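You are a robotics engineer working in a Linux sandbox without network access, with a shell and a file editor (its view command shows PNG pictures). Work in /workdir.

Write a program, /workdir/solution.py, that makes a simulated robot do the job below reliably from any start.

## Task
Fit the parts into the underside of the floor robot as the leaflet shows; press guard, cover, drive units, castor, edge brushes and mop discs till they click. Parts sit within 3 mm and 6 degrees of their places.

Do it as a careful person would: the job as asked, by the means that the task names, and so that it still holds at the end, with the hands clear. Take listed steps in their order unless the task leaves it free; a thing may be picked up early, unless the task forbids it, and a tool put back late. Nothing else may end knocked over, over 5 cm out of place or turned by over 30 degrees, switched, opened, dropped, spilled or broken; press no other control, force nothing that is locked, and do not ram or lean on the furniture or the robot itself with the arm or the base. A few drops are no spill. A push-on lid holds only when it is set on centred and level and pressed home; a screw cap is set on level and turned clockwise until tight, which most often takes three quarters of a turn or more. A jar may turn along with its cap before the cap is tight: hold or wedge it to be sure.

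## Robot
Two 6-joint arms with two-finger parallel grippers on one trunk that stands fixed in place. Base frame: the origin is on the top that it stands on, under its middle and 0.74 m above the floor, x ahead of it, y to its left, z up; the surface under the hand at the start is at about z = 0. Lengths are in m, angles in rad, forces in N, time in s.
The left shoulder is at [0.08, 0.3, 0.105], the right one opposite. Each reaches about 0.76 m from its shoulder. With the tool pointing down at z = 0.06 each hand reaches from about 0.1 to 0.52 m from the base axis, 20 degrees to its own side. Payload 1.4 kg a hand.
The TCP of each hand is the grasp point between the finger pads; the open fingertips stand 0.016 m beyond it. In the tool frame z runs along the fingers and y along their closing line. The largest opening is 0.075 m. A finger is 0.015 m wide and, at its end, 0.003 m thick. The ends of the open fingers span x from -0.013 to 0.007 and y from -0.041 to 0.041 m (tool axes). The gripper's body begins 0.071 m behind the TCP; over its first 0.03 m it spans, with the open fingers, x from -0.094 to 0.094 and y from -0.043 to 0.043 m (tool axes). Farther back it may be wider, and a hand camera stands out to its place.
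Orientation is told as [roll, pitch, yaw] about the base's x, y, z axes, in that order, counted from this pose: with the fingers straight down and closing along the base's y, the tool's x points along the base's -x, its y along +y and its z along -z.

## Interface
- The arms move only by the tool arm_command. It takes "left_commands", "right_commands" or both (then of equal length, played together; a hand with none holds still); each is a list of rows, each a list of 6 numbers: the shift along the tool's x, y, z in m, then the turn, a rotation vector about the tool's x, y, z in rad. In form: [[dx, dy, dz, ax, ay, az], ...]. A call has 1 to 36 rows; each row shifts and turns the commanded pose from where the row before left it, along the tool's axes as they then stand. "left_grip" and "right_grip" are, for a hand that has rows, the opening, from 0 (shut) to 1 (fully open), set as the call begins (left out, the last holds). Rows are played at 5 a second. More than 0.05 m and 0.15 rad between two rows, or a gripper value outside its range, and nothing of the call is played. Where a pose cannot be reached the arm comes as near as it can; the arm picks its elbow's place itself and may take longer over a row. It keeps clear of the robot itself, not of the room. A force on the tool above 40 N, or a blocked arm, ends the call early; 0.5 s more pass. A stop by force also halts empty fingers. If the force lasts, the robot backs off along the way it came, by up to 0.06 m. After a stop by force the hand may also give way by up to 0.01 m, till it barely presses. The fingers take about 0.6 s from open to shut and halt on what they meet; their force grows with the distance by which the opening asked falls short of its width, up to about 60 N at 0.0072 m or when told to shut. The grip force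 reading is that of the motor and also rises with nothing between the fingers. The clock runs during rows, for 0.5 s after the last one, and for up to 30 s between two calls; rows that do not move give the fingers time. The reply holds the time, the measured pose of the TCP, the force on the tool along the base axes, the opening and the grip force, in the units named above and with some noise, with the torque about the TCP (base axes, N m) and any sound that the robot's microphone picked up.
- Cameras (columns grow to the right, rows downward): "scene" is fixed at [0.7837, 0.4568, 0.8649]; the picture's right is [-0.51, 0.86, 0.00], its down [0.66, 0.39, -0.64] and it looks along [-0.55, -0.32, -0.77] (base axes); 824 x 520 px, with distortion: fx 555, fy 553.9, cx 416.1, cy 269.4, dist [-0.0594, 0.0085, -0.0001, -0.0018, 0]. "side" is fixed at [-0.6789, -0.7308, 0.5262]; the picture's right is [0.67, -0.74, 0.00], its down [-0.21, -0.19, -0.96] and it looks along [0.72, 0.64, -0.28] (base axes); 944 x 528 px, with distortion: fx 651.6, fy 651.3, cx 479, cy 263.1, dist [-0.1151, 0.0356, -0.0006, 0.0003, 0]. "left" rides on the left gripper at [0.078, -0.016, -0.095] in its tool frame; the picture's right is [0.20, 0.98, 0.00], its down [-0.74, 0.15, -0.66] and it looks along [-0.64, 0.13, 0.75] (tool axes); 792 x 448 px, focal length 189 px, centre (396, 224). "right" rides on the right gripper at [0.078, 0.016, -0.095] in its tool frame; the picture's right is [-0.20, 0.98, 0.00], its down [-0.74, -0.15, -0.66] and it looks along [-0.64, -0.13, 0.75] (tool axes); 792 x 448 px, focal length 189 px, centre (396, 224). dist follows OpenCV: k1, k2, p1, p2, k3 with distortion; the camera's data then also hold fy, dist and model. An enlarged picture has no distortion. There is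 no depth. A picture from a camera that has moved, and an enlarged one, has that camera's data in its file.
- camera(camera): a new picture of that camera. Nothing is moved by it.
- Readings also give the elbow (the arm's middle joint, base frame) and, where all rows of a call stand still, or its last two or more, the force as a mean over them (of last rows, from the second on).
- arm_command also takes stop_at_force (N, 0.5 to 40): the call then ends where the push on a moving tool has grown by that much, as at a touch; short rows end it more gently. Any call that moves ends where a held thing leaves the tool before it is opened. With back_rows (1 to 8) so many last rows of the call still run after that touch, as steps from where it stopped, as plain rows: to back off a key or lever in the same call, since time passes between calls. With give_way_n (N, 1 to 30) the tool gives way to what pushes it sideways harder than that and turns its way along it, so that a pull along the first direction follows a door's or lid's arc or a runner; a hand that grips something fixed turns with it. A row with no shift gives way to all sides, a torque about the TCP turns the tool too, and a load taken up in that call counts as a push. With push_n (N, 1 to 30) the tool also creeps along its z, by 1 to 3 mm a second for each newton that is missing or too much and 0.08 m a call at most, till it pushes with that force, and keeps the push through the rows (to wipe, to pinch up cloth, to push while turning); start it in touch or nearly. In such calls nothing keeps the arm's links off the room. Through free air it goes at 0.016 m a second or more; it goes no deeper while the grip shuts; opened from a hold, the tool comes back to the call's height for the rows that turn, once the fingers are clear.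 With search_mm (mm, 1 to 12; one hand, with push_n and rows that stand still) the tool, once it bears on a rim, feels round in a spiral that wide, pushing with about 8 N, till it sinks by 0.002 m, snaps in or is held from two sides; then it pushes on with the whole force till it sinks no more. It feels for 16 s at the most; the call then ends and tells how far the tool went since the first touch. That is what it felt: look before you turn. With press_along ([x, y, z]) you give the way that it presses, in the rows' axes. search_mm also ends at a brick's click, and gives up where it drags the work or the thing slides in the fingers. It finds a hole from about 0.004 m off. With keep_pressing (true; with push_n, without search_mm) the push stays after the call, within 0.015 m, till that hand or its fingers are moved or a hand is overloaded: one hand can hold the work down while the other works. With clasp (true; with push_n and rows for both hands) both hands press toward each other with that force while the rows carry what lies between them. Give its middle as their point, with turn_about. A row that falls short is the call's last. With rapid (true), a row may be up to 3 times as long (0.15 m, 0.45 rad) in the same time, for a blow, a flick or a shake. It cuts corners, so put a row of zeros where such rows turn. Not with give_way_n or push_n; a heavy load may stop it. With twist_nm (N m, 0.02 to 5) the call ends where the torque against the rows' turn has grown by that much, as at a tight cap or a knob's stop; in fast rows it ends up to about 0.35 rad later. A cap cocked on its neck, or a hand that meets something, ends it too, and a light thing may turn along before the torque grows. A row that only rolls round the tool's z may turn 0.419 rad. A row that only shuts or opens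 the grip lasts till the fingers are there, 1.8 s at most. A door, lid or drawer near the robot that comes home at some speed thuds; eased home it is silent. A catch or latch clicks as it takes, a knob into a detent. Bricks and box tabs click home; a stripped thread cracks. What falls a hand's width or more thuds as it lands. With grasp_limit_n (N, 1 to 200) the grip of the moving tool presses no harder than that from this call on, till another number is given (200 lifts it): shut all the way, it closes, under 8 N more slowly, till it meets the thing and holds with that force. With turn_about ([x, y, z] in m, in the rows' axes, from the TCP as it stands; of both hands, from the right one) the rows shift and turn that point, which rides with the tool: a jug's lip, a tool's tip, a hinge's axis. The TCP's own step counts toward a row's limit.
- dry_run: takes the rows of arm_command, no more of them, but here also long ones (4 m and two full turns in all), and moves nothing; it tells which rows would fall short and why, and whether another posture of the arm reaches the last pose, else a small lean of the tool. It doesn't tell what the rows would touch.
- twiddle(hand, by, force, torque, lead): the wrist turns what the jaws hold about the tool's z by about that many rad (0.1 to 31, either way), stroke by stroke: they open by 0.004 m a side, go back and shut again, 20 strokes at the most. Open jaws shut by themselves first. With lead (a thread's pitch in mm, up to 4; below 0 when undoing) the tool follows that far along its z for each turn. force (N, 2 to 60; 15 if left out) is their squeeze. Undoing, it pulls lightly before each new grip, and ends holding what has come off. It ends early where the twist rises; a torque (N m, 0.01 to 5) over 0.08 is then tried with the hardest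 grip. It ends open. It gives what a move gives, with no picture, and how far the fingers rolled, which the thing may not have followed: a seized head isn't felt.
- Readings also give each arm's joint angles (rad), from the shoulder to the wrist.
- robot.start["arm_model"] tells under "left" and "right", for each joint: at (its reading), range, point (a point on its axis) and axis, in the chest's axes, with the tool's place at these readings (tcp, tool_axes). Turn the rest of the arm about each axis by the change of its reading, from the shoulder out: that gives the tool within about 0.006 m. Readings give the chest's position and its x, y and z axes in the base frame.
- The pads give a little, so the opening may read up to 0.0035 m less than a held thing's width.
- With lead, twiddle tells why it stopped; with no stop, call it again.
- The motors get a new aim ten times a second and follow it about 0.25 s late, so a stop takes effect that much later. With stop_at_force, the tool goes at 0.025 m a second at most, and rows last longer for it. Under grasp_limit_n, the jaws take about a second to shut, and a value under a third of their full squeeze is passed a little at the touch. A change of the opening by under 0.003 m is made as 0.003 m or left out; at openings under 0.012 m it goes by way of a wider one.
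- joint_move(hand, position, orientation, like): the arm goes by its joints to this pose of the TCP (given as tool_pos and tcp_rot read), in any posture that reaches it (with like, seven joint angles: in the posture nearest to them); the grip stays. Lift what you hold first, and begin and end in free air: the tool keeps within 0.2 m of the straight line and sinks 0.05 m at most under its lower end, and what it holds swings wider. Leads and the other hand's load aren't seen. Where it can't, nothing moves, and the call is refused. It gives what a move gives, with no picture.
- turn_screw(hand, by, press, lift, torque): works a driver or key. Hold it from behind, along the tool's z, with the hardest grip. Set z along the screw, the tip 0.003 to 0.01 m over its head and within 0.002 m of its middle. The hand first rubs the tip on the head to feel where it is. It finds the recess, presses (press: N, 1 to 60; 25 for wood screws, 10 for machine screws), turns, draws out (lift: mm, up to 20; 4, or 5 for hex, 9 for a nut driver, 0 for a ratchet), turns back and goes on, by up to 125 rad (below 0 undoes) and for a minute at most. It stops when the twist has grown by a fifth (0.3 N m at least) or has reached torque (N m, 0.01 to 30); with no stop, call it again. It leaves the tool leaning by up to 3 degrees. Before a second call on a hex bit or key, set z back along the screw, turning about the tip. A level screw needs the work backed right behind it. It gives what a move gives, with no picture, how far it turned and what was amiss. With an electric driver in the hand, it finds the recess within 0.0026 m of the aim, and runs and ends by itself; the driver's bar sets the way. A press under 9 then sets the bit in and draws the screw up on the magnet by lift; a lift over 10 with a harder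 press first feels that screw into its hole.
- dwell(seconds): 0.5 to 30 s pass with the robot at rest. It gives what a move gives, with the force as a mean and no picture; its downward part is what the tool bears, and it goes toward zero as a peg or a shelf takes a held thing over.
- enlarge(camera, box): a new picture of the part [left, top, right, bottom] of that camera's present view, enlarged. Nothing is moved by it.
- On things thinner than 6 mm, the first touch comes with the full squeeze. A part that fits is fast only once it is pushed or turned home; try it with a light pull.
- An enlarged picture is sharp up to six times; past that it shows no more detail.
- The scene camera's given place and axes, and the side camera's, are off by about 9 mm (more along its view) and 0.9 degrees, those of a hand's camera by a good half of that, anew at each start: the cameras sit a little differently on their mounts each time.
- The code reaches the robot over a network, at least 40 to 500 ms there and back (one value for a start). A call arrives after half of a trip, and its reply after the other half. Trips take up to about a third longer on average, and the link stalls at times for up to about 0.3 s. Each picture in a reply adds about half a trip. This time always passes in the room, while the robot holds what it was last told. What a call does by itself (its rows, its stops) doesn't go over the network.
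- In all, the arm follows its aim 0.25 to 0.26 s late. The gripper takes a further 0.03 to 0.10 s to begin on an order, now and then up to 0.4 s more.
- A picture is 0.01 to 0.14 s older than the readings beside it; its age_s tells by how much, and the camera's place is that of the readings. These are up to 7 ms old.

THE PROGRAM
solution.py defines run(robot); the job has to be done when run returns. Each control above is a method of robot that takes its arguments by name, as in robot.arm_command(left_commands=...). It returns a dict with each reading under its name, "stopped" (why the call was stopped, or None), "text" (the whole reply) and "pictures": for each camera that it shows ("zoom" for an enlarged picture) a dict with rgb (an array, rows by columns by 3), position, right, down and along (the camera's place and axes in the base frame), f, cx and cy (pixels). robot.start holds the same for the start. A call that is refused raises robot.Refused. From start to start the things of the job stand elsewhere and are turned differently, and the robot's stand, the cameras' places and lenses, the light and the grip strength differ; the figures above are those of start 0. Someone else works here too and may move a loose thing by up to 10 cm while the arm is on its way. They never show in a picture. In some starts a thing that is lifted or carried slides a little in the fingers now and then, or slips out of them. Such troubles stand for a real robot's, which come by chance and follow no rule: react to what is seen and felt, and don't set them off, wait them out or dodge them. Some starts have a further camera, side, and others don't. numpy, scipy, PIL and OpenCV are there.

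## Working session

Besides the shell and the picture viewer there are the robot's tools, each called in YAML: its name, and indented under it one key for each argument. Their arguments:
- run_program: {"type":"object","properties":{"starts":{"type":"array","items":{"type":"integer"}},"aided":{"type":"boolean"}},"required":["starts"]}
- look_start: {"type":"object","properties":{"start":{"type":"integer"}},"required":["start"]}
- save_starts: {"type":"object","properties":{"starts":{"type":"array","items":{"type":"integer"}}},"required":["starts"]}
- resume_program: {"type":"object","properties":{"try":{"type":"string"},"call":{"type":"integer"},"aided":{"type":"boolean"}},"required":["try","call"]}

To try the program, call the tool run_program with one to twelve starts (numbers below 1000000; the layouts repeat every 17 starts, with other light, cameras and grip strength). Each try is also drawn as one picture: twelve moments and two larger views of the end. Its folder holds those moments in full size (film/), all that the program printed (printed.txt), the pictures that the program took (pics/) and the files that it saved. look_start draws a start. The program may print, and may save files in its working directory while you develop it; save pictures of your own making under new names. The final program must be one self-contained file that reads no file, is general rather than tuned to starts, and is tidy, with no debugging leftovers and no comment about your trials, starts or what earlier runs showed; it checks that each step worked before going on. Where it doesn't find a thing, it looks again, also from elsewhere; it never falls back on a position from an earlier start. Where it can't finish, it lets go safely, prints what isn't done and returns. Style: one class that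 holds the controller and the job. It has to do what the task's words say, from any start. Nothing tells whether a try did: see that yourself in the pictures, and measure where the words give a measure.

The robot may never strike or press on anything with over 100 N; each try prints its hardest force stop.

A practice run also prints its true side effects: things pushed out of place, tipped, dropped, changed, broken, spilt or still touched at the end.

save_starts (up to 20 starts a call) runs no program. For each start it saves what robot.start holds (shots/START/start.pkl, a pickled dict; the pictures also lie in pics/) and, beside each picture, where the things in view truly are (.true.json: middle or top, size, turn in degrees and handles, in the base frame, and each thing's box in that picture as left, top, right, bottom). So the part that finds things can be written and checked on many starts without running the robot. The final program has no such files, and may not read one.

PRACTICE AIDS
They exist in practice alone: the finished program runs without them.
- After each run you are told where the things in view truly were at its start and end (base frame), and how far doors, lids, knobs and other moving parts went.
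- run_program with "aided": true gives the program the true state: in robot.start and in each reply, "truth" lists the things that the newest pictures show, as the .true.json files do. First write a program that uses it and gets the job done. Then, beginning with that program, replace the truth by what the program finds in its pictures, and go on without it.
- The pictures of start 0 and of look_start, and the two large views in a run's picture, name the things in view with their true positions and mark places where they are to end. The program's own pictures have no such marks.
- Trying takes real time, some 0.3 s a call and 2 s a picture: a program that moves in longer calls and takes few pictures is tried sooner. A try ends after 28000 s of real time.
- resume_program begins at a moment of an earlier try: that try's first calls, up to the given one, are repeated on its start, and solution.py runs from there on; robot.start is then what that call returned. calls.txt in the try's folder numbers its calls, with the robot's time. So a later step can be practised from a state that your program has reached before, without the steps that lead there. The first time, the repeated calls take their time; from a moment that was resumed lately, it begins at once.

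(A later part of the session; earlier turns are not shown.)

```bash
cd /workdir; cat dev/src/g_control.py dev/src/f_parts.py
```

```text
# ---------------------------------------------------------------- the controller and the job

FRICTION = np.array([5.0, 13.0, 17.0, 11.0, 13.0, 12.0]) * 1e-3
STIFFNESS = np.array([80.0, 80.0, 80.0, 10.0, 10.0, 10.0])
SQUEEZE = 45.0
HOVER = 45 * MM
FINGERTIPS = np.array([(-6, 0, 16), (6, 0, 16)]) * MM
PRESSES = (8, 12, 16, 20, 24, 28, 32, 36)
SEEN, SURE = 0.3, 0.56


class Assembler:
    """Drives both arms and fits the parts. A step that fails raises RuntimeError."""

    def __init__(self, robot):
        self.robot = robot
        self.kinds = part_kinds()
        self.deck_model = deck_shape()
        self.deck = self.board = self.leaflet = None
        self.stand = np.eye(4)
        self.parts = [Record(kind=kind, pose=None, last=None, seat=None, clicked=False, presses=0)
                      for kind in self.kinds for _ in kind.seats]
        self.clicked = False
        self.venture, self.mishaps, self.daring = None, [], 0.0
        self.random = np.random.default_rng(1)
        self.arms = [self.make_arm(name, side) for name, side in (("left", 1.0), ("right", -1.0))]

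    # -------------------------------------------------------- moving

    def make_arm(self, name, side):
        start = self.robot.start
        arm = Record(name=name, side=side, errors=np.zeros(len(ERROR_SIGMAS)), covariance=np.diag(ERROR_SIGMAS ** 2),
                     sightings=[], balance=None, part=None, held=None, width=0.0, origin=None,
                     adrift=True, stopped=None)
        self.read(arm, start)
        arm.aim = arm.q
        arm.given_mount = inverse(links(side, arm.q)[-1]) @ camera_pose(start["pictures"][name])
        arm.rest = np.array([-0.85, -0.35, 1.6, 1.25, np.pi / 2, 0.0])
        q = self.random.uniform([-1.7, -0.9, 0.6, -0.2, 0.7, -1.9], [1.7, 1.2, 2.5, 1.45, 2.45, 1.9], (12000, 6))
        tools = links(side, q)[-1]
        arm.postures = q[(tools[:, 2, 2] < -0.55) & (tools[:, 2, 3] > 0.1) & (tools[:, 2, 3] < 0.3)]
        return arm

    def read(self, arm, reply):
        turn = Rotation.from_euler("xyz", reply[arm.name + "_tcp_rot"]).as_matrix()
        arm.q = joint_angles(arm.side, pose(turn @ TOOL_DOWN, reply[arm.name + "_tool_pos"]))[0]
        arm.opening = reply[arm.name + "_opening"]
        arm.push = reply[arm.name + "_wrist_force"][2]
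        self.listen(reply)

    def listen(self, reply):
        heard = reply["text"].lower().partition("heard:")[2]
        self.clicked |= "snap" in heard or "click" in heard

    def play(self, arm, aims, opening=None, **options):
        """Commands the joints through the aims, one a row. False if the arm was stopped or fell short."""
        aims = np.clip(np.atleast_2d(aims), *JOINT_LIMITS)
        if opening is not None:
            options[arm.name + "_grip"] = float(np.clip(opening / FULL_OPENING, 0, 1))
        while True:
            steps = np.diff(np.vstack([arm.aim, aims]), axis=0)
            rows = rows_through(links(arm.side, arm.aim)[-1], links(arm.side, aims)[-1])
            long = np.flatnonzero((norm(rows[:, :3]) > 0.048) | (norm(rows[:, 3:]) > 0.145))
            if not len(long):
                break
            aims = np.insert(aims, long, aims[long] - steps[long] / 2, axis=0)
        for first in range(0, len(rows), 36):
            reply = self.robot.arm_command(**{arm.name + "_commands": rows[first:first + 36].tolist()}, **options)
            self.read(arm, reply)
            arm.aim, arm.stopped = aims[:first + 36][-1], reply["stopped"]
            if arm.stopped or "out of reach" in reply["text"]:
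                arm.aim, arm.adrift = arm.q, True
                return False
        return True

    def anchor(self, arm):
        """Makes the commanded pose known again after a call that changed it by itself."""
        tool = links(arm.side, arm.q)[-1]
        angles = Rotation.from_matrix(tool[:3, :3] @ TOOL_DOWN).as_euler("xyz")
        try:
            reply = self.robot.joint_move(hand=arm.name, position=tool[:3, 3].tolist(), orientation=angles.tolist(),
                                          like=np.insert(arm.q, 2, 0.0).tolist())
        except self.robot.Refused:
            return
        arm.aim, arm.adrift = arm.q, bool(reply["stopped"])
        self.read(arm, reply)

    def set_grip(self, arm, opening, **options):
        self.play(arm, np.tile(arm.aim, (4, 1)), opening, **options)

    def glide(self, arm, tool, step=6 * MM, lead=1.0):
        """Moves in a straight line, each joint's aim leading it by its friction."""
        start = true_tool(arm, arm.q)
        way = gap(start, tool)
        count = int(max(norm(way[:3]) / step, norm(way[3:]) / (8 * step))) + 2
        shares = np.sin(np.arange(count + 1) / count * np.pi / 2) ** 2
        path = solve(arm, nudge(start, np.outer(shares, way)))[0]
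        rates = np.diff(path, axis=0) / np.diff(shares)[:, None]
        aims = path[1:] + lead * FRICTION * np.sign(rates) * (np.abs(rates) > 0.002)
        return self.play(arm, np.vstack([aims, aims[-1]]))

    def settle(self, arm, tool, tolerance=0.9 * MM, tries=5, pivot=np.zeros(3)):
        """Works off what is left of a move with those joints that are worth breaking loose."""
        subsets = np.array(list(product((0.0, 1.0), repeat=6)))
        weights = np.r_[1, 1, 0.7, 0.08, 0.08, 0.08]
        for attempt in range(tries + 1):
            now = true_tool(arm, arm.q)
            miss = gap(now, tool, pivot) * weights
            if norm(miss) < tolerance or attempt == tries:
                break
            effect = gap(now, true_tool(arm, arm.q + 1e-6 * np.eye(6)), pivot).T * weights[:, None] / 1e-6
            usable = effect.T * subsets[..., None]
            moves = (np.linalg.inv(usable @ np.swapaxes(usable, 1, 2) + 0.015 ** 2 * np.eye(6)) @ usable) @ miss
            scatter = np.maximum(0.0015 + 0.02 * np.abs(moves), 0.005 - np.abs(moves)) * subsets * norm(effect.T)
            move = moves[np.argmin(norm(miss - moves @ effect.T) ** 2 + norm(scatter) ** 2)]
            if not move.any():
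                break
            way, lead = np.sign(move), arm.aim - arm.q
            aim = arm.q + np.where(way != 0, move + way * np.clip(lead * way, FRICTION, 2 * FRICTION + 0.01), 0.6 * lead)
            self.play(arm, [(arm.aim + aim) / 2, aim, aim])
        return norm(miss)

    def reach(self, arm, tool, **options):
        self.glide(arm, tool)
        return self.settle(arm, tool, **options)

    def lift(self, arm, height=HOVER):
        tool = true_tool(arm, arm.q)
        self.glide(arm, shift(*height * upward(tool)) @ tool, lead=1.4)

    def levers(self, arm, point):
        """How a point of the tool rises with each joint."""
        return gap(true_tool(arm, arm.q), true_tool(arm, arm.q + 1e-6 * np.eye(6)), point)[:, 2] / 1e-6

    def dip(self, arm, depth, point):
        """Sinks a little by the shoulder alone, which hardly moves the tool sideways."""
        turns = np.linspace(0, -depth / self.levers(arm, point)[1], 5) + FRICTION[1]
        self.play(arm, (arm.q + arm.aim) / 2 * (np.arange(6) != 1) + np.outer(arm.q[1] + turns, np.arange(6) == 1))

    def bear_down(self, arm, point, forces, until):
        """Presses straight down with a point of the tool, by growing forces, until a condition holds."""
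        base, levers = arm.q, self.levers(arm, point)
        for force in forces:
            if until():
                break
            aim = base - levers * force / STIFFNESS - FRICTION * np.tanh(levers / 0.03)
            if not self.play(arm, [(arm.aim + aim) / 2, aim, aim]) or arm.push > 36:
                break
        self.play(arm, np.linspace(arm.aim, arm.q, 4)[1:])
        return until()

    # -------------------------------------------------------- keeping clear

    def obstacles(self, arm=None, without=None):
        bulks = placed(STAND_BULKS, self.stand)
        if self.deck is not None:
            bulks += placed(DECK_BULKS, self.deck)
        if self.board is None:
            bulks.append(bulk(1000, 3000, 0, 400, x=1020))
        else:
            bulks += placed([bulk(780, 320, 0, 12)], self.board)
            bulks += placed([bulk(424, 292, -130, 0, y=145)], self.leaflet @ LEANING)
        for part in self.parts:
            if part is not without and part.pose is not None:
                bulks += placed(part.kind.bulks, part.pose)
        if arm and any(part.pose is None for part in self.parts):
            bulks.append(bulk(3000, 3000, 0, 90 if self.deck is None else 65))
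        if arm:
            bulks += arm_bulks(self.other(arm), self.other(arm).q)
        return bulks

    def other(self, arm):
        return self.arms[arm is self.arms[0]]

    def room(self, arm, q, bulks):
        """The least gap between the arm, with what it holds, and anything else."""
        load = () if arm.part is None else np.pad(carry(arm.held, arm.part.kind.corners), ((0, 0), (0, 1)))
        return clearances(*arm_balls(arm, q, arm.opening, load), bulks).min(-1)

    def waypoints(self, arm, ends):
        """Postures above and around both ends of a way, and some high ones between them."""
        steps = self.random.normal(np.r_[0.07 * Z_AXIS, 0, 0, 0], [0.035] * 3 + [0.2] * 3, (24, 6))
        steps[:3] = np.outer((0.03, 0.07, 0.12), np.r_[Z_AXIS, 0, 0, 0])
        near = solve(arm, nudge(true_tool(arm, ends)[:, None], steps))[0].reshape(-1, 6)
        high = arm.postures[links(arm.side, arm.postures)[-1][:, 2, 3] > 0.2]
        detours = high[np.argsort(norm(high - ends[0]) + norm(high - ends[1]))[:60:5]]
        return np.vstack([np.clip(near, *(JOINT_LIMITS + [[0.05], [-0.05]])), detours])

    def route(self, arm, goal):
        """Joint angles to pass through on a short way to goal that keeps well clear of everything."""
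        bulks, ends = self.obstacles(arm, arm.part), np.array([arm.q, goal])
        spots, allowed = true_tool(arm, ends)[:, :3, 3], self.room(arm, ends, bulks) - 3 * MM

        def tolls(q):
            away, room = norm(true_tool(arm, q)[:, None, :3, 3] - spots), self.room(arm, q, bulks)
            wanted = np.minimum((allowed + 0.25 * away).min(1), 24 * MM)
            least = np.minimum((allowed + 0.02 * away).min(1), 6 * MM)
            return np.where(room < least, np.inf, 0.2 * np.maximum(wanted - room, 0) / MM)

        nodes = np.vstack([ends, self.waypoints(arm, ends)])
        lengths = norm((nodes[:, None] - nodes) * [2, 2, 2, 1, 1, 0.5]) + 0.15
        costs, checked = lengths + np.maximum.outer(*[tolls(nodes)] * 2), np.eye(len(nodes), dtype=bool)
        for left in range(250, -1, -1):
            following = dijkstra(np.where(checked | bool(left), costs, np.inf), indices=1, return_predecessors=True)[1]
            if following[0] < 0:
                break
            path = [0]
            while path[-1] != 1:
                path.append(following[path[-1]])
            legs = [(a, b) for a, b in zip(path, path[1:]) if not checked[a, b]]
            if not legs:
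                return nodes[path[1:]]
            for a, b in legs:
                q = np.linspace(nodes[a], nodes[b], 4 + int(norm(nodes[b] - nodes[a]) / 0.05))
                costs[a, b] = costs[b, a] = lengths[a, b] + tolls(q).max()
                checked[a, b] = checked[b, a] = True
        raise RuntimeError(f"the {arm.name} arm has no free way")

    def sweep(self, arm, goal):
        """Turns the joints smoothly to these angles. False if the arm fell short of them."""
        if arm.adrift and self.room(arm, arm.q, self.obstacles(arm, arm.part)) > 8 * MM:
            self.anchor(arm)
        tools = links(arm.side, np.linspace(arm.q, goal, 9))[-1]
        steps = gap(tools[:-1], tools[1:])
        count = int(8 * max(norm(steps[:, :3]).max() / 0.028, norm(steps[:, 3:]).max() / 0.085)) + 2
        shares = np.sin(np.r_[1:count + 1, count] / count * np.pi / 2) ** 2
        lead = 0.8 * FRICTION * np.tanh((goal - arm.q) / 0.01)
        self.play(arm, arm.q + np.outer(shares, goal - arm.q) + lead)
        if arm.stopped:
            raise RuntimeError(f"the {arm.name} arm was stopped on its way")
        if np.abs(arm.q - goal).max() < 0.08:
            return True
        arm.adrift = True
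        return False

    def travel(self, arm, goal, opening=None):
        """Goes by a free way to these joint angles."""
        goal = np.clip(goal, *JOINT_LIMITS)
        if not any(all(self.sweep(arm, node) for node in self.route(arm, goal)) for _ in range(3)):
            raise RuntimeError(f"the {arm.name} arm does not get where it should")
        if opening is not None and abs(opening - arm.opening) > 2 * MM:
            self.set_grip(arm, opening)

    def take_over(self, arm):
        """Sends the other arm out of the way."""
        other = self.other(arm)
        if norm(other.q - other.rest) > 0.15:
            self.travel(other, other.rest)


# ---------------------------------------------------------------- the parts and how they are held

LYING, CROSSWISE = spin(np.pi / 2, X_AXIS), [spin(-np.pi / 2)]
PINCH = 10 * MM


def grip_of(tool, width, leeway=8 * MM, cost=0.0, seats=False, snug=None):
    """A tool pose in a part's axes. snug: what becomes of it as the jaws square the part.

    leeway: the room on either side of the part between the open fingers. seats: whether it serves to fit the part.
    """
    opening = min(width + 2 * leeway, FULL_OPENING)
    return Record(pose=tool, snug=tool if snug is None else snug, width=width, opening=opening, seats=seats,
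                  cost=cost + 0.4 * (opening - width < 6 * MM))


def grips(width, height, leans, frames=(np.eye(4),), seats=True):
    """Grips that pinch a part at a height (in mm) along the y of each frame, leaning about that line."""
    out = []
    for lean, frame in product(np.radians(leans), frames):
        rise = max(0.0, 6 * np.cos(lean) + 5.5 * abs(np.sin(lean)) - 6) if abs(lean) < 0.6 else 0.0
        tool = shift(z=(height + rise) * MM) @ frame @ pose(TOOL_DOWN) @ spin(lean, Y_AXIS) @ shift(z=-PINCH)
        out.append(grip_of(tool, width * MM, seats=seats))
    return out


def rough_grips(kind, up):
    """Arrays of grips that take a part askew, off centre or another way across."""
    size, count = kind.model.high - kind.model.low, 12 if kind.round else 4
    frames = np.concatenate([spin(np.arange(count) * 2 * np.pi / count), [LYING, inverse(LYING)]])
    widths = np.abs(frames[:, :3, 1]) @ size
    widths[:count] = size[0] if kind.round else widths[:count]
    which, lean, roll, skew, offset, rise = np.array(list(product(
        np.flatnonzero(widths < 72 * MM), range(0, 360, 10), (0, 5, -5, 10, -10, 20, -20, 30, -30),
        (0, 12, -12, 24, -24), (0,) if kind.round else (0, 0.3, -0.3, 0.6, -0.6), (MM, 4 * MM)))).T
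    frames, widths = frames[which.astype(int), :3, :3], widths[which.astype(int)].round(4)
    points = np.where(which[:, None] < count, carry(kind.grips[0].pose, PINCH * Z_AXIS), kind.model.centre)
    points = points + frames[:, :, 0] * size * offset[:, None] / 2 + np.outer(rise, up)
    poses, snug = (pose(frames @ TOOL_DOWN @ Rotation.from_euler("YXZ", angles, degrees=True).as_matrix(), points)
                   @ shift(z=-PINCH) for angles in (np.c_[lean, roll, skew], np.outer(lean, X_AXIS)))
    pads = [points + poses[:, :3, 1] * side * widths[:, None] / 2 for side in (1, -1)]
    keep = np.max([np.min([distance(pad, body) for body in kind.bulks], 0) for pad in pads], 0) < MM
    costs = 1.0 + (roll / 25) ** 2 + (skew / 20) ** 2 + 2 * offset ** 2 + 30 * rise
    return Record(poses=poses[keep], snug=snug[keep], widths=widths[keep], costs=costs[keep])


def part_kind(name, model, bulks, holds, seats, mouth, turns=2, clicks=False, lying=None, span=5, sketch=None):
    """seats: (x, y, z) of the part's foot on the deck. mouth: the height over the deck at which it enters.

    turns: how many ways round it fits.
    lying: the turn that lays it on its side. span: the opening of the fingertips that press on its top.
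    """
    ways = np.array(list(product(np.linspace(-1, 1, 5), (-1.0, 0.0, 1.0), (-1.0, 1.0))))
    rims = np.c_[unit(ways[:, :2]), ways[:, 2]]
    corners = np.concatenate([carry(b.pose, b.half * (rims if b.rounded else ways)) for b in bulks])
    return Record(name=name, model=model, sketch=sketch or model, bulks=bulks, grips=holds, corners=corners,
                  seats=[shift(*np.multiply(seat, MM)) for seat in seats], mouth=(mouth - seats[0][2]) * MM, turns=turns,
                  clicks=clicks, lying=lying, sides=[np.eye(4)] + [spin(np.pi)] * (turns == 1) + [lying] * (lying is not None), span=span * MM, round=turns > 2,
                  height=model.high[2],
                  release=max(0.0, 2 * MM - seats[0][2] * MM - carry(holds[0].pose, [0, 0, 16 * MM])[2]))


def part_kinds():
    """The kinds of parts in the order of the leaflet."""
    slight = (0, 10, -10, 20, -20, 30, -30)
    steep = [sign * lean for lean in (40, 45, 50, 70, 90, 110) for sign in (1, -1)]
    pair = (1, -1)
    return [
        part_kind("brush roller", roller_shape(), [bulk(148, 33, 0, 31)], grips(31, 16.5, slight, spin([0, np.pi])),
                  [(0, -2, -14)], 0, turns=1, sketch=roller_shape(vanes=False)),
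        part_kind("roller guard", frame_shape((165.9, 49), (124.45, 35), 13.05, GREY, 0.0), [bulk(166, 49, 0, 13)],
                  grips(49, 9.5, slight), [(0, -2, 0)], 8, clicks=True, span=39),
        part_kind("battery", shape(block(70.4, 36.6, 0, 32, NAVY, bevel=1.0)), [bulk(71, 37, 0, 32)],
                  grips(37, 21, slight), [(0, 68, -24)], 0, span=15),
        part_kind("battery cover", shape(block(79.7, 45.75, 0, 11.95, SLATE, bevel=0.5)), [bulk(80, 46, 0, 12)],
                  grips(46, 9, slight), [(0, 68, 0)], 8, clicks=True, span=20),
        part_kind("drive unit", drive_shape(), [bulk(29, 71, 0, 34), bulk(18, 44, 34, 53)],
                  grips(29, 22, slight, CROSSWISE) + grips(71, 21, steep, seats=False)
                  + grips(52.5, 26, (70, 90, 110, -70, -90, -110), [LYING], seats=False),
                  [(108 * side, -4, -24) for side in pair], 0, clicks=True, lying=ALONG_X),
        part_kind("castor", castor_shape(), [drum(14.5, 0, 46)],
                  grips(29, 22, slight, CROSSWISE) + grips(29, 22, steep, CROSSWISE, seats=False),
                  [(0, 116, -24)], 0, turns=24, clicks=True, lying=LYING),
        part_kind("dust box", frame_shape((65.7, 51.7), (60.95, 46.75), 33.6, CLEAR, 0.2, CLEAR), [bulk(66, 52, 0, 34)],
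                  grips(52, 23, slight), [(0, -80, -24)], 0, span=46.5),
        part_kind("filter", frame_shape((58.7, 44.6), (51.8, 37.3), 18.5, ORANGE, 1.1, WHITE), [bulk(59, 45, 0, 19)],
                  grips(45, 15, slight), [(0, -80, 0)], 10, span=38),
        part_kind("edge brush", brush_shape(), [drum(12, 0, 22), drum(36, 0, 6)], grips(24, 16, slight),
                  [(84 * side, 83, 0) for side in pair], 10.5, turns=24, clicks=True),
        part_kind("mop disc", mop_shape(), [drum(28.5, 0, 21)], grips(57, 13, slight),
                  [(69 * side, -82, 0) for side in pair], 10, turns=24, clicks=True)]


DECK_BULKS = [drum(140, -62, 0)] + [drum(r, 0, 12, side * x, y) for side in (1, -1)
                                    for r, x, y in ((8, 69, -82), (5, 84, 83))]
STAND_BULKS = [drum(52, 0, 42), drum(42, 0, 105), drum(27, 0, 900)] + [
    body for y in (300, -300) for body in (drum(42, 0, 70, 60, y), drum(55, 65, 155, 60, y), bulk(76, 204, 0, 5, 60, y))]


def spins(kind):
    return spin(np.arange(kind.turns) * 2 * np.pi / kind.turns)


def resting(kind, side, yaws):
    """The part on one of its sides at several yaws, with its middle over the origin and its foot at height 0."""
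    return spin(yaws) @ shift(*-carry(side, kind.model.centre)[:2], -carry(side, kind.model.corners)[:, 2].min()) @ side


def overlap(one, other):
    """Whether two things, each with a kind and a pose, take up the same space."""
    middle = one.kind.model.centre
    core = middle + np.multiply.outer([0.0, 0.3, 0.6], one.kind.corners[:30] - middle).reshape(-1, 3)
    return distance(carry(one.pose, core), placed(other.kind.bulks, other.pose)[0]).min() < 0


def yaw_of(place):
    return np.arctan2(place[1, 0], place[0, 0])


def level(place, height):
    """The same place and yaw, lying flat at a height."""
    return shift(place[0, 3], place[1, 3], height) @ spin(yaw_of(place))


def tilt_of(place):
    return np.arccos(np.clip(place[..., 2, 2], -1, 1))


def raised(poses, height):
    return shift(z=height) @ poses


def upward(tool):
    """The direction nearest to straight up in which open fingers slide off what is between them."""
    return unit(Z_AXIS - tool[..., 2, 1:2] * tool[..., :3, 1])


def carrying(costs, ends):
    """The least cost of the carries that link the given places with each place, and with each grip of each arm.

    costs: of each hold, by arm, place, way round and grip. Each hold costs a half on top of that.
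    """
    lying = np.where(np.isin(np.arange(costs.shape[1]), ends), 0.0, np.inf)[:, None, None]
    best = costs.min(2, keepdims=True) + 0.5
    for _ in range(6):
        held = (best + lying).min(1, keepdims=True)
        lying = np.minimum(lying, (best + held).min((0, 3))[..., None])
    return lying, held
```

```bash
cd /workdir; cat dev/src/j_plan.py dev/src/i_search.py
```

```text
    # -------------------------------------------------------- planning

    def rested(self, part):
        """The pose of a loose part, put right by what it lies on."""
        model, place = part.kind.model, part.pose
        levels = self.ground(carry(place, part.kind.corners))
        if np.ptp(levels) == 0:
            up = place[:3, :3] @ unit(place[2, :3] * (np.abs(place[2, :3]) > 0.14))
            place = nudge(place, np.r_[0, 0, 0, cross(up, Z_AXIS)], model.centre)
        sinks = carry(place, model.corners)[:, 2].min() - levels
        sink = sinks[np.abs(sinks).argmin()]
        return raised(place, -sink) if abs(sink) < 7 * MM else part.pose

    def stands(self, part):
        """Free level places where the part can be set down to be taken anew."""
        kind = part.kind
        stances = resting(kind, np.eye(4), np.arange(0, 2 * np.pi / kind.turns - 0.01, np.pi / 9))
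        if kind.lying is not None and tilt_of(part.pose) > 0.8:
            stances = np.concatenate([stances, resting(kind, kind.lying, np.arange(12) * np.pi / 6)])
        spots = np.array(list(product(np.arange(0.12, 0.49, 0.03), np.arange(-0.48, 0.49, 0.04), [0])))
        places = (pose(position=spots)[:, None] @ stances).reshape(-1, 4, 4)
        beyond = (np.abs(carry(inverse(self.board), carry(places, kind.corners))[..., :2]) - BOARD_HALF).max(-1)
        on_board = beyond.max(1) < -8 * MM
        places[on_board, 2, 3] += BOARD_HEIGHT
        places = places[on_board | (beyond.min(1) > 15 * MM) & (np.abs(places[:, 1, 3]) < 0.38)]
        things = [body for body in self.obstacles(without=part) if body.half[0] < 0.3]
        corners = carry(places, np.vstack([kind.corners, (kind.corners + kind.model.centre) / 2]))
        corners[..., 2] = 20 * MM
        return places[clearances(corners, 0.0, things).min(1) >= 20 * MM]

    def hold_costs(self, arm, tools, spare):
        """How awkward these tool poses are; infinite where they leave the joints less than spare."""
        costs = np.full(tools.shape[:-2], np.inf)
        likely = (tools[..., 2, 2] < -0.5) & (norm(carry(tools, WRIST) - [0.06, 0.3 * arm.side, 0.105]) < 0.61)
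        if likely.any():
            tools = tools[likely]
            slack = np.minimum(*(solve(arm, raised(tools, height))[1] for height in (0, HOVER)))
            slack -= np.broadcast_to(spare, costs.shape)[likely]
            lean = np.arccos(-np.clip(tools[:, 2, 2], -1, 1))
            strain = 0.4 * np.exp(-np.abs(slack) / 0.06) + 0.6 * np.exp(-np.abs(slack) / 0.025)
            costs[likely] = np.where(slack > 0, 1.2 * lean ** 2 + strain, np.inf)
            for tool in (tool for hand, tool in self.mishaps if hand is arm):
                costs[likely] += 0.7 * np.exp(-np.sum(((tools - tool) * [2.5, 2.5, 2.5, 30]) ** 2, (1, 2)))
        return costs

    def cramp(self, arm, tools, openings, bulks, wanted=2.0):
        """What the lack of room costs at tool poses and on the way up; infinite where the hand does not fit.

        openings: the least and the widest for each pose. wanted: the room (mm) that the fingers should have.
        """
        q = solve(arm, pose(position=np.multiply.outer([0, 0, 0.4, 1], HOVER * upward(tools))) @ tools)[0]
        bulks = bulks + arm_bulks(self.other(arm), self.other(arm).rest)
        balls = arm_balls(arm, q, np.reshape(openings, (2, -1))[[0, 1, 1, 0]])
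        gaps = clearances(*balls, bulks, 16 * MM).min(0) / MM
        fingers, body = (part.min(-1) for part in np.split(gaps, [2 * len(FINGER_BALLS)], -1))
        costs = 0.3 * np.maximum(0.0, wanted - fingers) + 0.05 * (16 - body)
        return np.where(np.minimum(fingers + 1, body - 4) > -self.daring, costs, np.inf)

    def last_resorts(self, part):
        """The best few rough grips that an arm can take on the part as it lies."""
        rough, out = rough_grips(part.kind, part.pose[2, :3]), []
        tools = part.pose @ rough.poses
        for arm in self.arms:
            costs = self.hold_costs(arm, tools, 0.04) + rough.costs
            for width in np.unique(rough.widths[np.isfinite(costs)]):
                best = np.flatnonzero(np.isfinite(costs) & (rough.widths == width))
                best = best[np.argsort(costs[best])[:2500]]
                wide = min(width + 24 * MM, FULL_OPENING)
                extra = np.maximum(self.cramp(arm, tools[best], (width, width), self.obstacles(without=part), 5.0),
                                   self.cramp(arm, tools[best], (wide, wide), self.obstacles(), 5.0))
                for k in np.argsort(costs[best] + extra)[:min(3, np.isfinite(extra).sum())]:
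                    cost = rough.costs[best[k]] + extra[k]
                    out.append(grip_of(rough.poses[best[k]], width, 12 * MM, cost, snug=rough.snug[best[k]]))
        return out

    def first_carry(self, part, seats, stands, grips, holder):
        """The first of the fewest, easiest carries that bring the part to one of the seats, if any."""
        kind, bulks = part.kind, self.obstacles(without=part)
        places = np.array([part.pose, *(raised(self.deck @ seat, kind.release) for seat in seats), *stands])
        seat_rows = np.arange(1, 1 + len(seats))
        holds = spins(kind)[:, None] @ np.array([grip.pose for grip in grips])
        spare = np.where(np.arange(len(places)) > len(seats), 0.08, 0.03)
        costs = np.concatenate([[self.hold_costs(arm, places[some, None, None] @ holds, spare[some, None, None])
                                 for arm in self.arms]
                                for some in np.array_split(np.arange(len(places)), len(places) // 200 + 1)], 1)
        costs += [grip.cost for grip in grips]
        costs[:, seat_rows] = np.where([grip.seats for grip in grips], 1.5 * costs[:, seat_rows], np.inf)
        openings = np.tile([(grip.width, grip.opening - 4 * MM) for grip in grips], (len(places), 1, 1))
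        openings[seat_rows, :, 1] = np.minimum(openings[seat_rows, :, 0] + 6 * MM, FULL_OPENING)
        checked, batch = np.zeros(costs.shape, bool), 40
        if holder is not None:
            costs[:, 0], checked[:, 0] = np.inf, True
            costs[int(holder is self.arms[1]), 0, 0, -1] = 0.0
        while True:
            (lain, held), (to_lie, to_hold) = carrying(costs, [0]), carrying(costs, seat_rows)
            totals = costs + 0.5 + np.minimum(lain + to_hold, held + to_lie)
            if np.isinf(totals.min()):
                return None
            if checked[totals < totals.min() + 1e-6].all():
                break
            for number, arm in enumerate(self.arms):
                fresh = np.flatnonzero(~checked[number] & (totals[number] < totals.min() + batch / 400))
                fresh = fresh[np.argsort(totals[number].flat[fresh])[:batch]]
                place, way, grip = np.unravel_index(fresh, costs.shape[1:])
                if len(fresh):
                    checked[number, place, way, grip] = True
                    costs[number, place, way, grip] += self.cramp(
                        arm, places[place] @ holds[way, grip], openings[place, grip].T, bulks)
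            batch = min(2 * batch, 2000)
        number, taken, grip = np.unravel_index((costs + to_hold)[:, 0].argmin(), costs[:, 0].shape)
        place, way = np.unravel_index((costs + to_lie)[number, :, :, grip].argmin(), costs.shape[1:3])
        return Record(part=part, arm=self.arms[number], grip=grips[grip], total=totals.min(),
                      start=part.pose @ spins(kind)[taken], way=spins(kind)[way], stand=places[place],
                      seat=seats[place - 1] if place in seat_rows else None)

    def plan(self, part, seats, holder, held):
        """The next carry of a part, if any: straight to a seat, else by way of a stand, else in a rough grip."""
        grips = part.kind.grips + list(held)
        move = self.first_carry(part, seats, (), grips, holder)
        if move is None or move.total > 2.3:
            stands = self.stands(part)
            move = self.first_carry(part, seats, stands, grips, holder)
            if move is None and holder is None:
                move = self.first_carry(part, seats, stands, grips + self.last_resorts(part), holder)
        return move

    def best_move(self, parts, seats, holder=None, held=()):
        """The easiest next carry of any of the parts, if need be with less room (mm) to spare."""
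        for daring in (0.0, 2.0, 4.0):
            self.daring = daring
            moves = [move for part in parts for move in [self.plan(part, seats, holder, held)] if move]
            if moves:
                return min(moves, key=lambda move: move.total)
        return None

    def plan_press(self, part, seat):
        """The arm, its tool pose on the deck and the point of the tool that press on a part's top."""
        kind, options = part.kind, []
        turns = (seat @ spins(kind)[:, None] @ np.array([g.pose for g in kind.grips if g.seats])).reshape(-1, 4, 4)
        tips = np.outer(np.tanh(-turns[:, 2, 0] / 0.1), [5 * MM, 0, 0]) + [0, 0, 16 * MM]
        tools = pose(turns[:, :3, :3], carry(seat, [0, 0, kind.height])) @ pose(position=-tips)
        for arm in self.arms:
            slack = np.minimum(*(solve(arm, raised(self.deck @ tools, height))[1] for height in (0, HOVER)))
            costs = np.arccos(np.clip(-tools[:, 2, 2], -1, 1)) + np.exp(-slack / 0.08) + 0.2 * (norm(arm.q - arm.rest) < 0.15)
            options += [(cost, arm, tool, tip) for cost, tool, tip, spare in zip(costs, tools, tips, slack) if spare > 0.02]
        bulks = self.obstacles(without=part)
        for _, arm, tool, tip in sorted(options, key=lambda option: option[0]):
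            if np.isfinite(self.cramp(arm, self.deck @ tool[None], (kind.span, kind.span), bulks)[0]):
                return arm, tool, tip
        raise RuntimeError(f"no arm can press on the {kind.name}")

    # -------------------------------------------------------- searching

    def ground(self, spots):
        """The height of the table, the board or the floor robot under each spot."""
        on_board = (np.abs(carry(inverse(self.board), spots)[:, :2]) < BOARD_HALF).all(1)
        on_deck = norm((spots - self.deck[:3, 3])[:, :2]) < 0.137
        return np.where(on_deck, DECK_HEIGHT, on_board * BOARD_HEIGHT)

    def uneven(self, kind, place):
        """Whether a part that lies there may well lie tilted."""
        middle = kind.model.centre
        levels = self.ground(carry(place, middle + 1.2 * (kind.corners - middle)))
        return np.ptp(levels) > 0 or levels[0] == DECK_HEIGHT

    def patch_spots(self, middle, with_deck):
        """The spots of a square patch where a missing part may lie."""
        spots = middle + np.mgrid[-15:16, -15:16, 0:1].reshape(3, -1).T * 8 * MM
        spots[:, 2] = self.ground(spots)
        free = clearances(spots + [0, 0, 11 * MM], 0.0, self.obstacles()) > 3 * MM
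        return spots[free & (with_deck | (spots[:, 2] < DECK_HEIGHT))]

    def patch_views(self, spots, tried):
        """Two views of the spots, if possible by the hand on their side."""
        views = []
        for arm in self.arms[::1 if spots[:, 1].mean() > 0 else -1]:
            for _ in range(2 - len(views)):
                with suppress(RuntimeError):
                    view = self.view_from_elsewhere(arm, spots[::len(spots) // 40 + 1] + [0, 0, 0.02], 0.27, tried)
                    views.append(self.covered(view))
                    views[-1].blockers.append((self.deck_model.hulls, self.deck))
        return views

    def examine(self, start, views):
        """The fit of a kind of part to the views, near a pose at which it may lie."""
        kind = start.kind
        tilt, height = (0.16, 6 * MM) if self.uneven(kind, start.pose) else (0.03, 2 * MM)
        covariance = np.diag([5 * MM, 5 * MM, height, tilt, tilt, 0.12]) ** 2
        guess = anneal(kind.sketch, start.pose, covariance, views)
        if guess.score < 0.4:
            return Record(kind=kind, pose=guess.pose, quality=0.0)
        place = refine(kind.model, guess.pose, views, np.linalg.inv(covariance), (6, 4, 3), start.pose).pose
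        each = [locate(kind.model, place, np.diag([2 * MM] * 3 + [0.025] * 3) ** 2, [view], False) for view in views]
        return Record(kind=kind, pose=place, quality=np.mean([found.quality for found in each]))

    def recognise(self, spots, views, missing, finds):
        """Adds to finds the fits of the missing parts to the likeliest places among the spots."""
        def sure():
            return [find for _, find in self.allot(missing, finds) if find.quality > SURE]

        def wanted(kind):
            return sum(part.kind is kind for part in missing) > sum(find.kind is kind for find in sure())

        tried, known = [], None
        while known != len(sure()):
            known, starts = len(sure()), []
            taken = [body for find in sure() for body in placed(find.kind.bulks, find.pose)]
            spots = spots[clearances(spots + [0, 0, 11 * MM], 0.0, taken) > 6 * MM]
            for kind, side in [(kind, side) for kind in self.kinds for side in kind.sides if wanted(kind)]:
                count = 36 if abs(side[2, 2]) < 0.5 else 1 if kind.round else 18
                stances = resting(kind, side, np.arange(count) * np.pi / 18)
                starts += [Record(kind=kind, pose=start, score=score) for start, score in
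                           prospects(kind.sketch, stances, spots, views, 4 * MM, 2 + len(kind.seats)) if score > 0.08]
            for start in sorted(starts, key=lambda start: -start.score):
                new = not any(other.kind is start.kind and np.allclose(other.pose, start.pose) for other in tried)
                if new and wanted(start.kind) and not any(overlap(start, find) for find in sure()):
                    tried.append(start)
                    finds.append(self.examine(start, views))

    def allot(self, missing, finds):
        """Pairs of a missing part and the best find of its kind that nothing else lies on."""
        pairs, taken = [], [part for part in self.parts if part.pose is not None and part.seat is None]
        for find in sorted(finds, key=lambda find: -find.quality):
            vacant = [part for part in missing if part.kind is find.kind and all(part is not other for other, _ in pairs)]
            if vacant and find.quality > SEEN and not any(overlap(find, other) for other in taken):
                pairs.append((vacant[0], find))
                taken.append(find)
        return pairs

    def confirm(self, find, tried):
        """Settles a doubtful find by a closer look."""
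        find.quality = 0.0
        for arm in self.arms[::1 if find.pose[1, 3] > 0 else -1]:
            with suppress(RuntimeError):
                view = self.covered(self.view_from_elsewhere(arm, carry(find.pose, find.kind.corners), 0.2, tried))
                view.blockers.append((self.deck_model.hulls, self.deck))
                found = locate(find.kind.model, find.pose, np.diag([3 * MM] * 3 + [0.05] * 3) ** 2, [view])
                self.trace("confirm", view, find.kind.model, found, find.pose)
                if found.quality > 0.38 and found.edge > 0.65:
                    find.pose, find.quality = found.pose, max(found.quality, SURE + 0.01)
                return

    def search(self):
        """Looks over the table, patch by patch and twice if need be, until no part is missing."""
        missing = [part for part in self.parts if part.pose is None]
        lasts = [part.last[:3, 3] * [1, 1, 0] for part in missing if part.last is not None]
        middles = sorted(lasts + self.patches(), key=lambda middle: min([norm(middle - last) for last in lasts], default=0))
        tried, finds = [], []
        for number, middle in enumerate(lasts + 2 * middles):
            spots = self.patch_spots(middle, bool(lasts))
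            views = self.patch_views(spots, tried) if len(spots) > 30 else []
            if views:
                self.recognise(spots, views, missing, finds)
            self.trace("patch", number, middle.round(2), len(views), [(f.kind.name[:9], round(float(f.quality), 2)) for _, f in self.allot(missing, finds)])
            while True:
                pairs = self.allot(missing, finds)
                doubtful = [find for _, find in pairs if find.quality <= SURE]
                if not doubtful or (len(pairs) < len(missing) and number < len(middles)):
                    break
                self.confirm(doubtful[-1], tried)
            if len(pairs) == len(missing):
                break
        for part, find in pairs:
            part.pose, part.last = find.pose, None
            self.trace("found", part.kind.name, (part.pose[:3, 3] * 1e3).round(), round(np.degrees(tilt_of(part.pose))), round(find.quality, 2))
        for part in missing:
            if part.pose is None:
                raise RuntimeError(f"a {part.kind.name} was not found")

    def patches(self):
        """The middles of the patches around the board, the likeliest first."""
        middles = np.array(list(product(np.arange(-0.6, 0.61, 0.24), np.arange(-0.44, 0.45, 0.22), [0])))
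        middles = middles[np.argsort(norm((np.abs(middles) - [0.28, 0, 0]) * [1, 0.9, 1]) + 0.1 * middles[:, 1])]
        middles = carry(self.board, middles)
        return [m for m in middles if min(norm(m[:2] - [0.06, y]) for y in (0.3, -0.3)) < 0.66 and m[0] > -0.15]
```

```bash
cd /workdir; cat dev/lv.sh; dev/lv.sh 026_start152 | cut -c1-200 | head -60; dev/lv.sh 026_start142 | cut -c1-200 | head -40;  dev/lv.sh 026_start148 | cut -c1-200 | head -40
```

```text
#!/bin/bash
# compact view of a run's log: lv.sh run [all]
f=/workdir/runs/$1/log.txt
if [ -z "$2" ]; then grep -E "^>>|left the|stopped|force|thud|refus" $f | grep -vE "patch|found" | sed 's/  */ /g; s/arm_command [a-z_]*=[0-9]*//g; s/grip \[[^]]*\] cost 0.0 //; s/\. / /g' | cut -c1-170
else grep -E "^ ?>|heard|left the" $f | grep -vE "patch|found" | cut -c1-150 | awk '/^>>/{printf "\n"} {printf "%s | ",$0}' | sed 's/  */ /g; s/arm_command [a-z_]*=[0-9]*//g'; fi
>> 123 brush roller left total 3.6 from [497 104 11.] tilt 18 to [120 120 0.] tilt 0
139  z 78.6 F [-2.6, 0.2, -0.9] op 0.0006 0.1 stopped in row 8 (left hand): the held thing left the tool; the commanded pose is now the measured one 
>> 139 TROUBLE the brush roller is not held as it should be
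>> 158 brush roller left total 3.6 from [497 106 11.] tilt 9 to [120 120 0.] tilt 0
>> 179 brush roller right total 1.7 from [120 120 0.] tilt 0 to seat
>> 240 roller guard right total 1.5 from [376 39 12.] tilt 0 to seat
>> 341 battery right total 1.4 from [304 45 12.] tilt 0 to seat
>> 345 battery right total 1.4 from [323 64 4.] tilt 7 to seat
>> 348 battery right total 1.4 from [324 51 12.] tilt 0 to seat
>> 383 TROUBLE the battery is not held as it should be
>> 398 battery right total 2.0 from [321 47 12.] tilt 0 to seat
>> 436 TROUBLE the battery is not held as it should be
>> 449 battery left total 2.3 from [318 47 12.] tilt 0 to [240 -0 12.] tilt 0
>> 461 TROUBLE the battery is not held as it should be
>> 475 battery right total 2.5 from [321 47 12.] tilt 0 to seat
>> 514 TROUBLE the battery is not held as it should be
>> 527 battery left total 2.7 from [317 47 12.] tilt 0 to [240 -0 12.] tilt 0
>> 531 battery right total 2.5 from [317 32 3.] tilt 6 to seat
>> 536 battery left total 2.7 from [317 55 12.] tilt 0 to [240 -0 12.] tilt 0
>> 548 TROUBLE the battery is not held as it should be
>> 562 battery left total 3.1 from [317 46 12.] tilt 0 to [240 -0 12.] tilt 0
>> 577 TROUBLE the battery is not held as it should be
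>> 591 battery right total 3.1 from [319 46 12.] tilt 0 to seat
>> 629 TROUBLE the battery is not held as it should be
>> 642 battery left total 3.4 from [317 46 12.] tilt 0 to [240 -0 12.] tilt 0
>> 645 battery right total 2.7 from [318 30 3.] tilt 5 to seat
>> 650 battery right total 3.1 from [319 52 2.] tilt 5 to seat
>> 671 TROUBLE the battery is not held as it should be
>> 685 battery left total 3.4 from [319 46 12.] tilt 0 to [240 -0 12.] tilt 0
>> 688 battery left total 3.1 from [320 31 4.] tilt 5 to [240 -0 12.] tilt 0
>> 698 TROUBLE the battery is not held as it should be
>> 131 brush roller left grip [ -2 -2 1 16 16 -178.] cost 1.2 total 4.7 from [508 528 11.] tilt 8 to [240 440 12.] tilt 0
>> 153 brush roller left total 1.1 from [240 440 12.] tilt 0 to seat
>> 184 roller guard left grip [-25 -0 4 0 0 0.] cost 2.9 total 8.7 from [387 478 5.] tilt 3 to [120 120 0.] tilt 0
>> 205 roller guard left total 1.1 from [120 120 0.] tilt 0 to seat
>> 238 battery left total 1.2 from [314 443 12.] tilt 0 to seat
>> 276 battery cover left total 1.2 from [143 441 3.] tilt 6 to seat
>> 289 TROUBLE the fingers do not get around the battery cover
>> 294 battery cover left total 1.2 from [142 445 7.] tilt 8 to seat
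>> 330 drive unit right grip [ 7 0 -4 35 35 85.] cost 0.4 total 4.4 from [ 511 -138 27.] tilt 91 to [240 40 12.] tilt 0
>> 354 drive unit left total 1.1 from [240 40 12.] tilt 0 to seat
>> 399 drive unit right grip [ 8 0 -5 39 39 84.] cost 0.4 total 5.2 from [472 30 28.] tilt 92 to [240 40 12.] tilt 0
>> 424 drive unit left total 1.1 from [240 40 12.] tilt 0 to seat
>> 431 TROUBLE the drive unit is not where it was
>> 495 drive unit left grip [ 1 -11 4 0 5 -0.] cost 4.3 total 12.8 from [351 318 50.] tilt 3 to [120 80 0.] tilt 0
>> 507 TROUBLE the drive unit is not held as it should be
518  left_grip=0.353 z 125.9 F [3.1, 0.5, 5.5] op 0.0265 2.0 stopped in row 1 (left hand): the force on the tool passed its limit at 40 N (the readings are from after the
>> 130 brush roller left total 2.9 from [475 92 2.] tilt 1 to [210 -40 12.] tilt 0
>> 148 brush roller right total 1.1 from [210 -40 12.] tilt 0 to seat
>> 177 roller guard right total 1.6 from [370 52 12.] tilt 0 to seat
>> 217 battery right total 1.5 from [296 -2 12.] tilt 0 to seat
>> 246 battery cover right total 1.9 from [ 78 -108 0.] tilt 0 to seat
>> 260 TROUBLE the fingers do not get around the battery cover
>> 267 battery cover right total 2.5 from [ 78 -107 0.] tilt 0 to seat
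>> 282 TROUBLE the fingers do not get around the battery cover
>> 289 battery cover right total 3.2 from [ 78 -107 0.] tilt 0 to seat
>> 303 TROUBLE the fingers do not get around the battery cover
>> 310 battery cover right total 3.9 from [ 79 -107 0.] tilt 0 to seat
>> 324 TROUBLE the fingers do not get around the battery cover
>> 331 battery cover right total 4.6 from [ 79 -108 0.] tilt 0 to seat
>> 346 TROUBLE the fingers do not get around the battery cover
>> 353 battery cover right total 5.3 from [ 78 -107 0.] tilt 0 to seat
>> 367 TROUBLE the fingers do not get around the battery cover
>> 374 battery cover right total 6.0 from [ 79 -107 0.] tilt 0 to seat
>> 388 TROUBLE the fingers do not get around the battery cover
>> 395 battery cover right total 6.7 from [ 79 -107 0.] tilt 0 to seat
>> 409 TROUBLE the fingers do not get around the battery cover
>> 416 battery cover right total 7.4 from [ 79 -107 0.] tilt 0 to seat
>> 431 TROUBLE the fingers do not get around the battery cover
>> 438 battery cover right total 8.1 from [ 78 -107 0.] tilt 0 to seat
>> 453 TROUBLE the fingers do not get around the battery cover
>> 460 battery cover right total 8.8 from [ 79 -107 0.] tilt 0 to seat
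>> 474 TROUBLE the fingers do not get around the battery cover
>> 481 battery cover right total 9.5 from [ 78 -107 0.] tilt 0 to seat
>> 495 TROUBLE the fingers do not get around the battery cover
>> 502 battery cover right total 10.2 from [ 78 -107 0.] tilt 0 to seat
>> 516 TROUBLE the fingers do not get around the battery cover
>> 523 battery cover right total 10.9 from [ 79 -107 0.] tilt 0 to seat
>> 538 TROUBLE the fingers do not get around the battery cover
>> 545 battery cover right total 11.6 from [ 78 -107 0.] tilt 0 to seat
>> 560 TROUBLE the fingers do not get around the battery cover
>> 567 battery cover right total 12.3 from [ 78 -107 0.] tilt 0 to seat
>> 581 TROUBLE the fingers do not get around the battery cover
```

```bash
cd /workdir; ls runs/026_start152/ | grep -E "^v0(3[4-9]|4[0-4])" ; sed -n '/^>> 341/,/^>> 398/p' runs/026_start152/log.txt | cut -c1-170 | head -90
```

```text
v0340_deck.jpg
v0341_part.jpg
v0344_part.jpg
v0345_part.jpg
v0347_part.jpg
v0348_part.jpg
v0350_part.jpg
v0357_part.jpg
v0364_part.jpg
v0371_part.jpg
v0378_part.jpg
v0391_deck.jpg
v0403_part.jpg
v0410_part.jpg
v0417_part.jpg
v0424_part.jpg
v0431_part.jpg
v0444_deck.jpg
>> 341 battery right grip [ -2.   0.   1.   0. -10.   0.] cost 0.0 total 1.4 from [304.  45.  12.] tilt 0 to seat
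342 arm_command right_commands=14 z 99.9 F [-1.9, -3.0, -1.2] op 0.057 0.0  
343 arm_command right_commands=4 right_grip=0.707 z 99.8 F [-2.0, -3.0, -1.1] op 0.0531 0.1  
344 enlarge camera=right box=[211  50 519 224]  
    part q 0.24 c 0.55 e 0.33 s 0.17 n 138 [ 4.4  4.9 -4.   0.3 -1.   0.1]
345 enlarge camera=right box=[143  10 563 247]  
    part q 0.59 c 0.65 e 0.74 s 0.62 n 104 [ 17.9  18.1  -8.3   6.   -3.5 -24.1]
checkpoint c345 345
>> 345 battery right grip [ -2.   0.   1.   0. -10.   0.] cost 0.0 total 1.4 from [323.  64.   4.] tilt 7 to seat
346 arm_command right_commands=8 z 78.1 F [1.7, 2.5, 0.8] op 0.0531 0.2  
347 enlarge camera=right box=[196  60 511 238]  
    part q 0.57 c 0.67 e 0.69 s 0.49 n 135 [ 4.4 -6.5  5.9  2.   6.   1.2]
348 enlarge camera=right box=[121  20 549 262]  
    part q 0.59 c 0.70 e 0.71 s 0.56 n 135 [  2.  -12.1  11.2  -0.9   0.1  -0.4]
checkpoint c348 348
>> 348 battery right grip [ -2.   0.   1.   0. -10.   0.] cost 0.0 total 1.4 from [324.  51.  12.] tilt 0 to seat
349 arm_command right_commands=4 z 98.8 F [-2.3, -2.9, -1.9] op 0.0531 0.1  
350 enlarge camera=right box=[214  57 515 227]  
    part q 0.61 c 0.65 e 0.75 s 0.46 n 138 [-1.3  2.2 -1.   3.1 -3.1  1.8]
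351 arm_command right_commands=9 z 62.2 F [1.8, 3.5, 0.8] op 0.0531 0.1  
352 arm_command right_commands=3 z 65.7 F [-0.2, 0.8, -1.0] op 0.0531 0.0  
353 arm_command right_commands=3 z 63.7 F [1.5, 1.3, -0.3] op 0.0531 0.0  
354 arm_command right_commands=3 z 63.7 F [0.4, 1.7, -0.1] op 0.0531 0.1  
355 arm_command right_commands=3 z 63.7 F [-0.2, 0.8, -0.8] op 0.0531 0.1  
356 arm_command right_commands=3 z 63.8 F [0.3, 0.7, -0.3] op 0.0531 0.1  
357 enlarge camera=right box=[238  93 516 250]  
    part q 0.63 c 0.69 e 0.76 s 0.54 n 138 [ 1.3  2.5 -0.7 -0.2  0.4 -0.8]
358 arm_command right_commands=3 z 69.5 F [-2.5, -2.8, -0.6] op 0.0531 0.1  
359 arm_command right_commands=3 z 68.2 F [-2.2, -2.6, -0.9] op 0.0531 0.1  
360 arm_command right_commands=3 z 65.9 F [-1.4, 0.3, 1.1] op 0.0531 0.1  
361 arm_command right_commands=3 z 62.4 F [0.8, 0.9, 0.5] op 0.0531 0.0  
362 arm_command right_commands=3 z 62.6 F [-0.1, -0.5, 0.0] op 0.0531 0.1  
363 arm_command right_commands=3 z 62.8 F [-0.7, 0.2, -0.1] op 0.0531 0.0  
364 enlarge camera=right box=[237  93 516 250]  
    part q 0.68 c 0.70 e 0.81 s 0.60 n 138 [ 0.6 -0.7 -1.7 -1.2  1.3 -1.1]
365 arm_command right_commands=3 z 73.0 F [-1.5, -2.0, -0.6] op 0.0531 0.1  
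366 arm_command right_commands=3 z 65.0 F [-1.2, -2.3, -0.6] op 0.0531 0.0  
367 arm_command right_commands=3 z 59.2 F [-1.3, -1.6, -0.2] op 0.0531 0.0  
368 arm_command right_commands=3 z 60.3 F [2.0, 0.2, 0.3] op 0.0531 0.1  
369 arm_command right_commands=3 z 64.6 F [-0.2, 0.6, -0.2] op 0.0531 0.2  
370 arm_command right_commands=3 z 61.9 F [1.5, 2.6, -0.6] op 0.0531 0.1  
371 enlarge camera=right box=[237  91 518 249]  
    part q 0.69 c 0.71 e 0.82 s 0.66 n 104 [-0.   0.3 -0.4 -0.   0.1  0.4]
372 arm_command right_commands=3 z 62.0 F [1.0, 1.5, 0.7] op 0.0531 0.1  
373 arm_command right_commands=3 z 58.6 F [1.1, 1.9, 0.9] op 0.0531 0.1  
374 arm_command right_commands=3 z 59.4 F [-0.2, -0.5, -1.1] op 0.0531 0.1  
375 arm_command right_commands=3 z 65.4 F [-1.2, -0.8, -1.0] op 0.0531 0.1  
376 arm_command right_commands=3 z 60.4 F [1.2, 1.9, 0.4] op 0.0531 0.1  
377 arm_command right_commands=3 z 60.5 F [0.5, 1.1, -0.2] op 0.0531 0.1  
378 enlarge camera=right box=[238  94 516 251]  
    part q 0.71 c 0.70 e 0.85 s 0.68 n 138 [ 0.1  0.3 -0.5 -0.6  0.9  0.1]
379 arm_command right_commands=6 z 50.0 F [-0.2, 0.3, 0.1] op 0.0531 0.0  
380 arm_command right_commands=3 z 37.6 F [0.7, 0.0, 1.0] op 0.0531 0.1  
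381 arm_command right_commands=3 z 38.6 F [1.6, 1.4, 0.0] op 0.0531 0.1  
382 arm_command right_commands=3 z 38.8 F [0.9, 2.2, -0.4] op 0.0531 0.0  
383 arm_command right_commands=4 grasp_limit_n=45.0 right_grip=0.0 z 38.9 F [1.2, 1.7, -1.1] op 0.0318 40.1  
>> 383 TROUBLE the battery is not held as it should be
checkpoint c383 383
384 arm_command right_commands=4 right_grip=0.0 z 39.0 F [0.4, 0.4, -0.5] op 0.0318 40.1  
385 arm_command right_commands=4 right_grip=0.544 z 39.1 F [0.4, -0.4, -0.9] op 0.0408 0.1  
386 arm_command right_commands=10 z 87.3 F [-1.1, -2.0, -1.0] op 0.0408 0.0  
387 arm_command right_commands=36 z 227.8 F [-0.2, -1.4, 1.8] op 0.0408 0.1  
388 arm_command right_commands=10 z 234.6 F [0.2, -0.2, 1.8] op 0.0408 0.1  
389 arm_command right_commands=4 right_grip=1.0 z 233.9 F [0.9, -0.4, 1.5] op 0.0747 0.0  
390 enlarge camera=right box=[ 51   0 509 259]  
391 enlarge camera=right box=[ 73  10 497 249]  
    deck q 0.78 c 0.74 e 0.91 s 0.85 n 400 [ 0.3 -0.3 -0.3 -0.5 -0.2 -0.1]
checkpoint c391 391
392 arm_command right_commands=21 z 266.0 F [-0.6, 0.7, -2.1] op 0.0747 0.0  
393 arm_command left_commands=19 z 227.3 F [1.0, -0.1, 1.6] op 0.0381 0.1  
394 arm_command left_commands=4 left_grip=1.0 z 227.2 F [1.3, 0.5, 1.2] op 0.075 0.1  
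395 enlarge camera=left box=[316   0 792 269]  
396 arm_command left_commands=36 z 216.3 F [-0.1, 2.0, -1.4] op 0.075 0.0  
397 arm_command left_commands=11 z 234.1 F [0.1, 2.4, -2.3] op 0.075 0.1  
398 enlarge camera=left box=[ 62   0 510 253]  
>> 398 patch 0 [0.32 0.06 0.  ] 2 [('battery', 0.73)]
```

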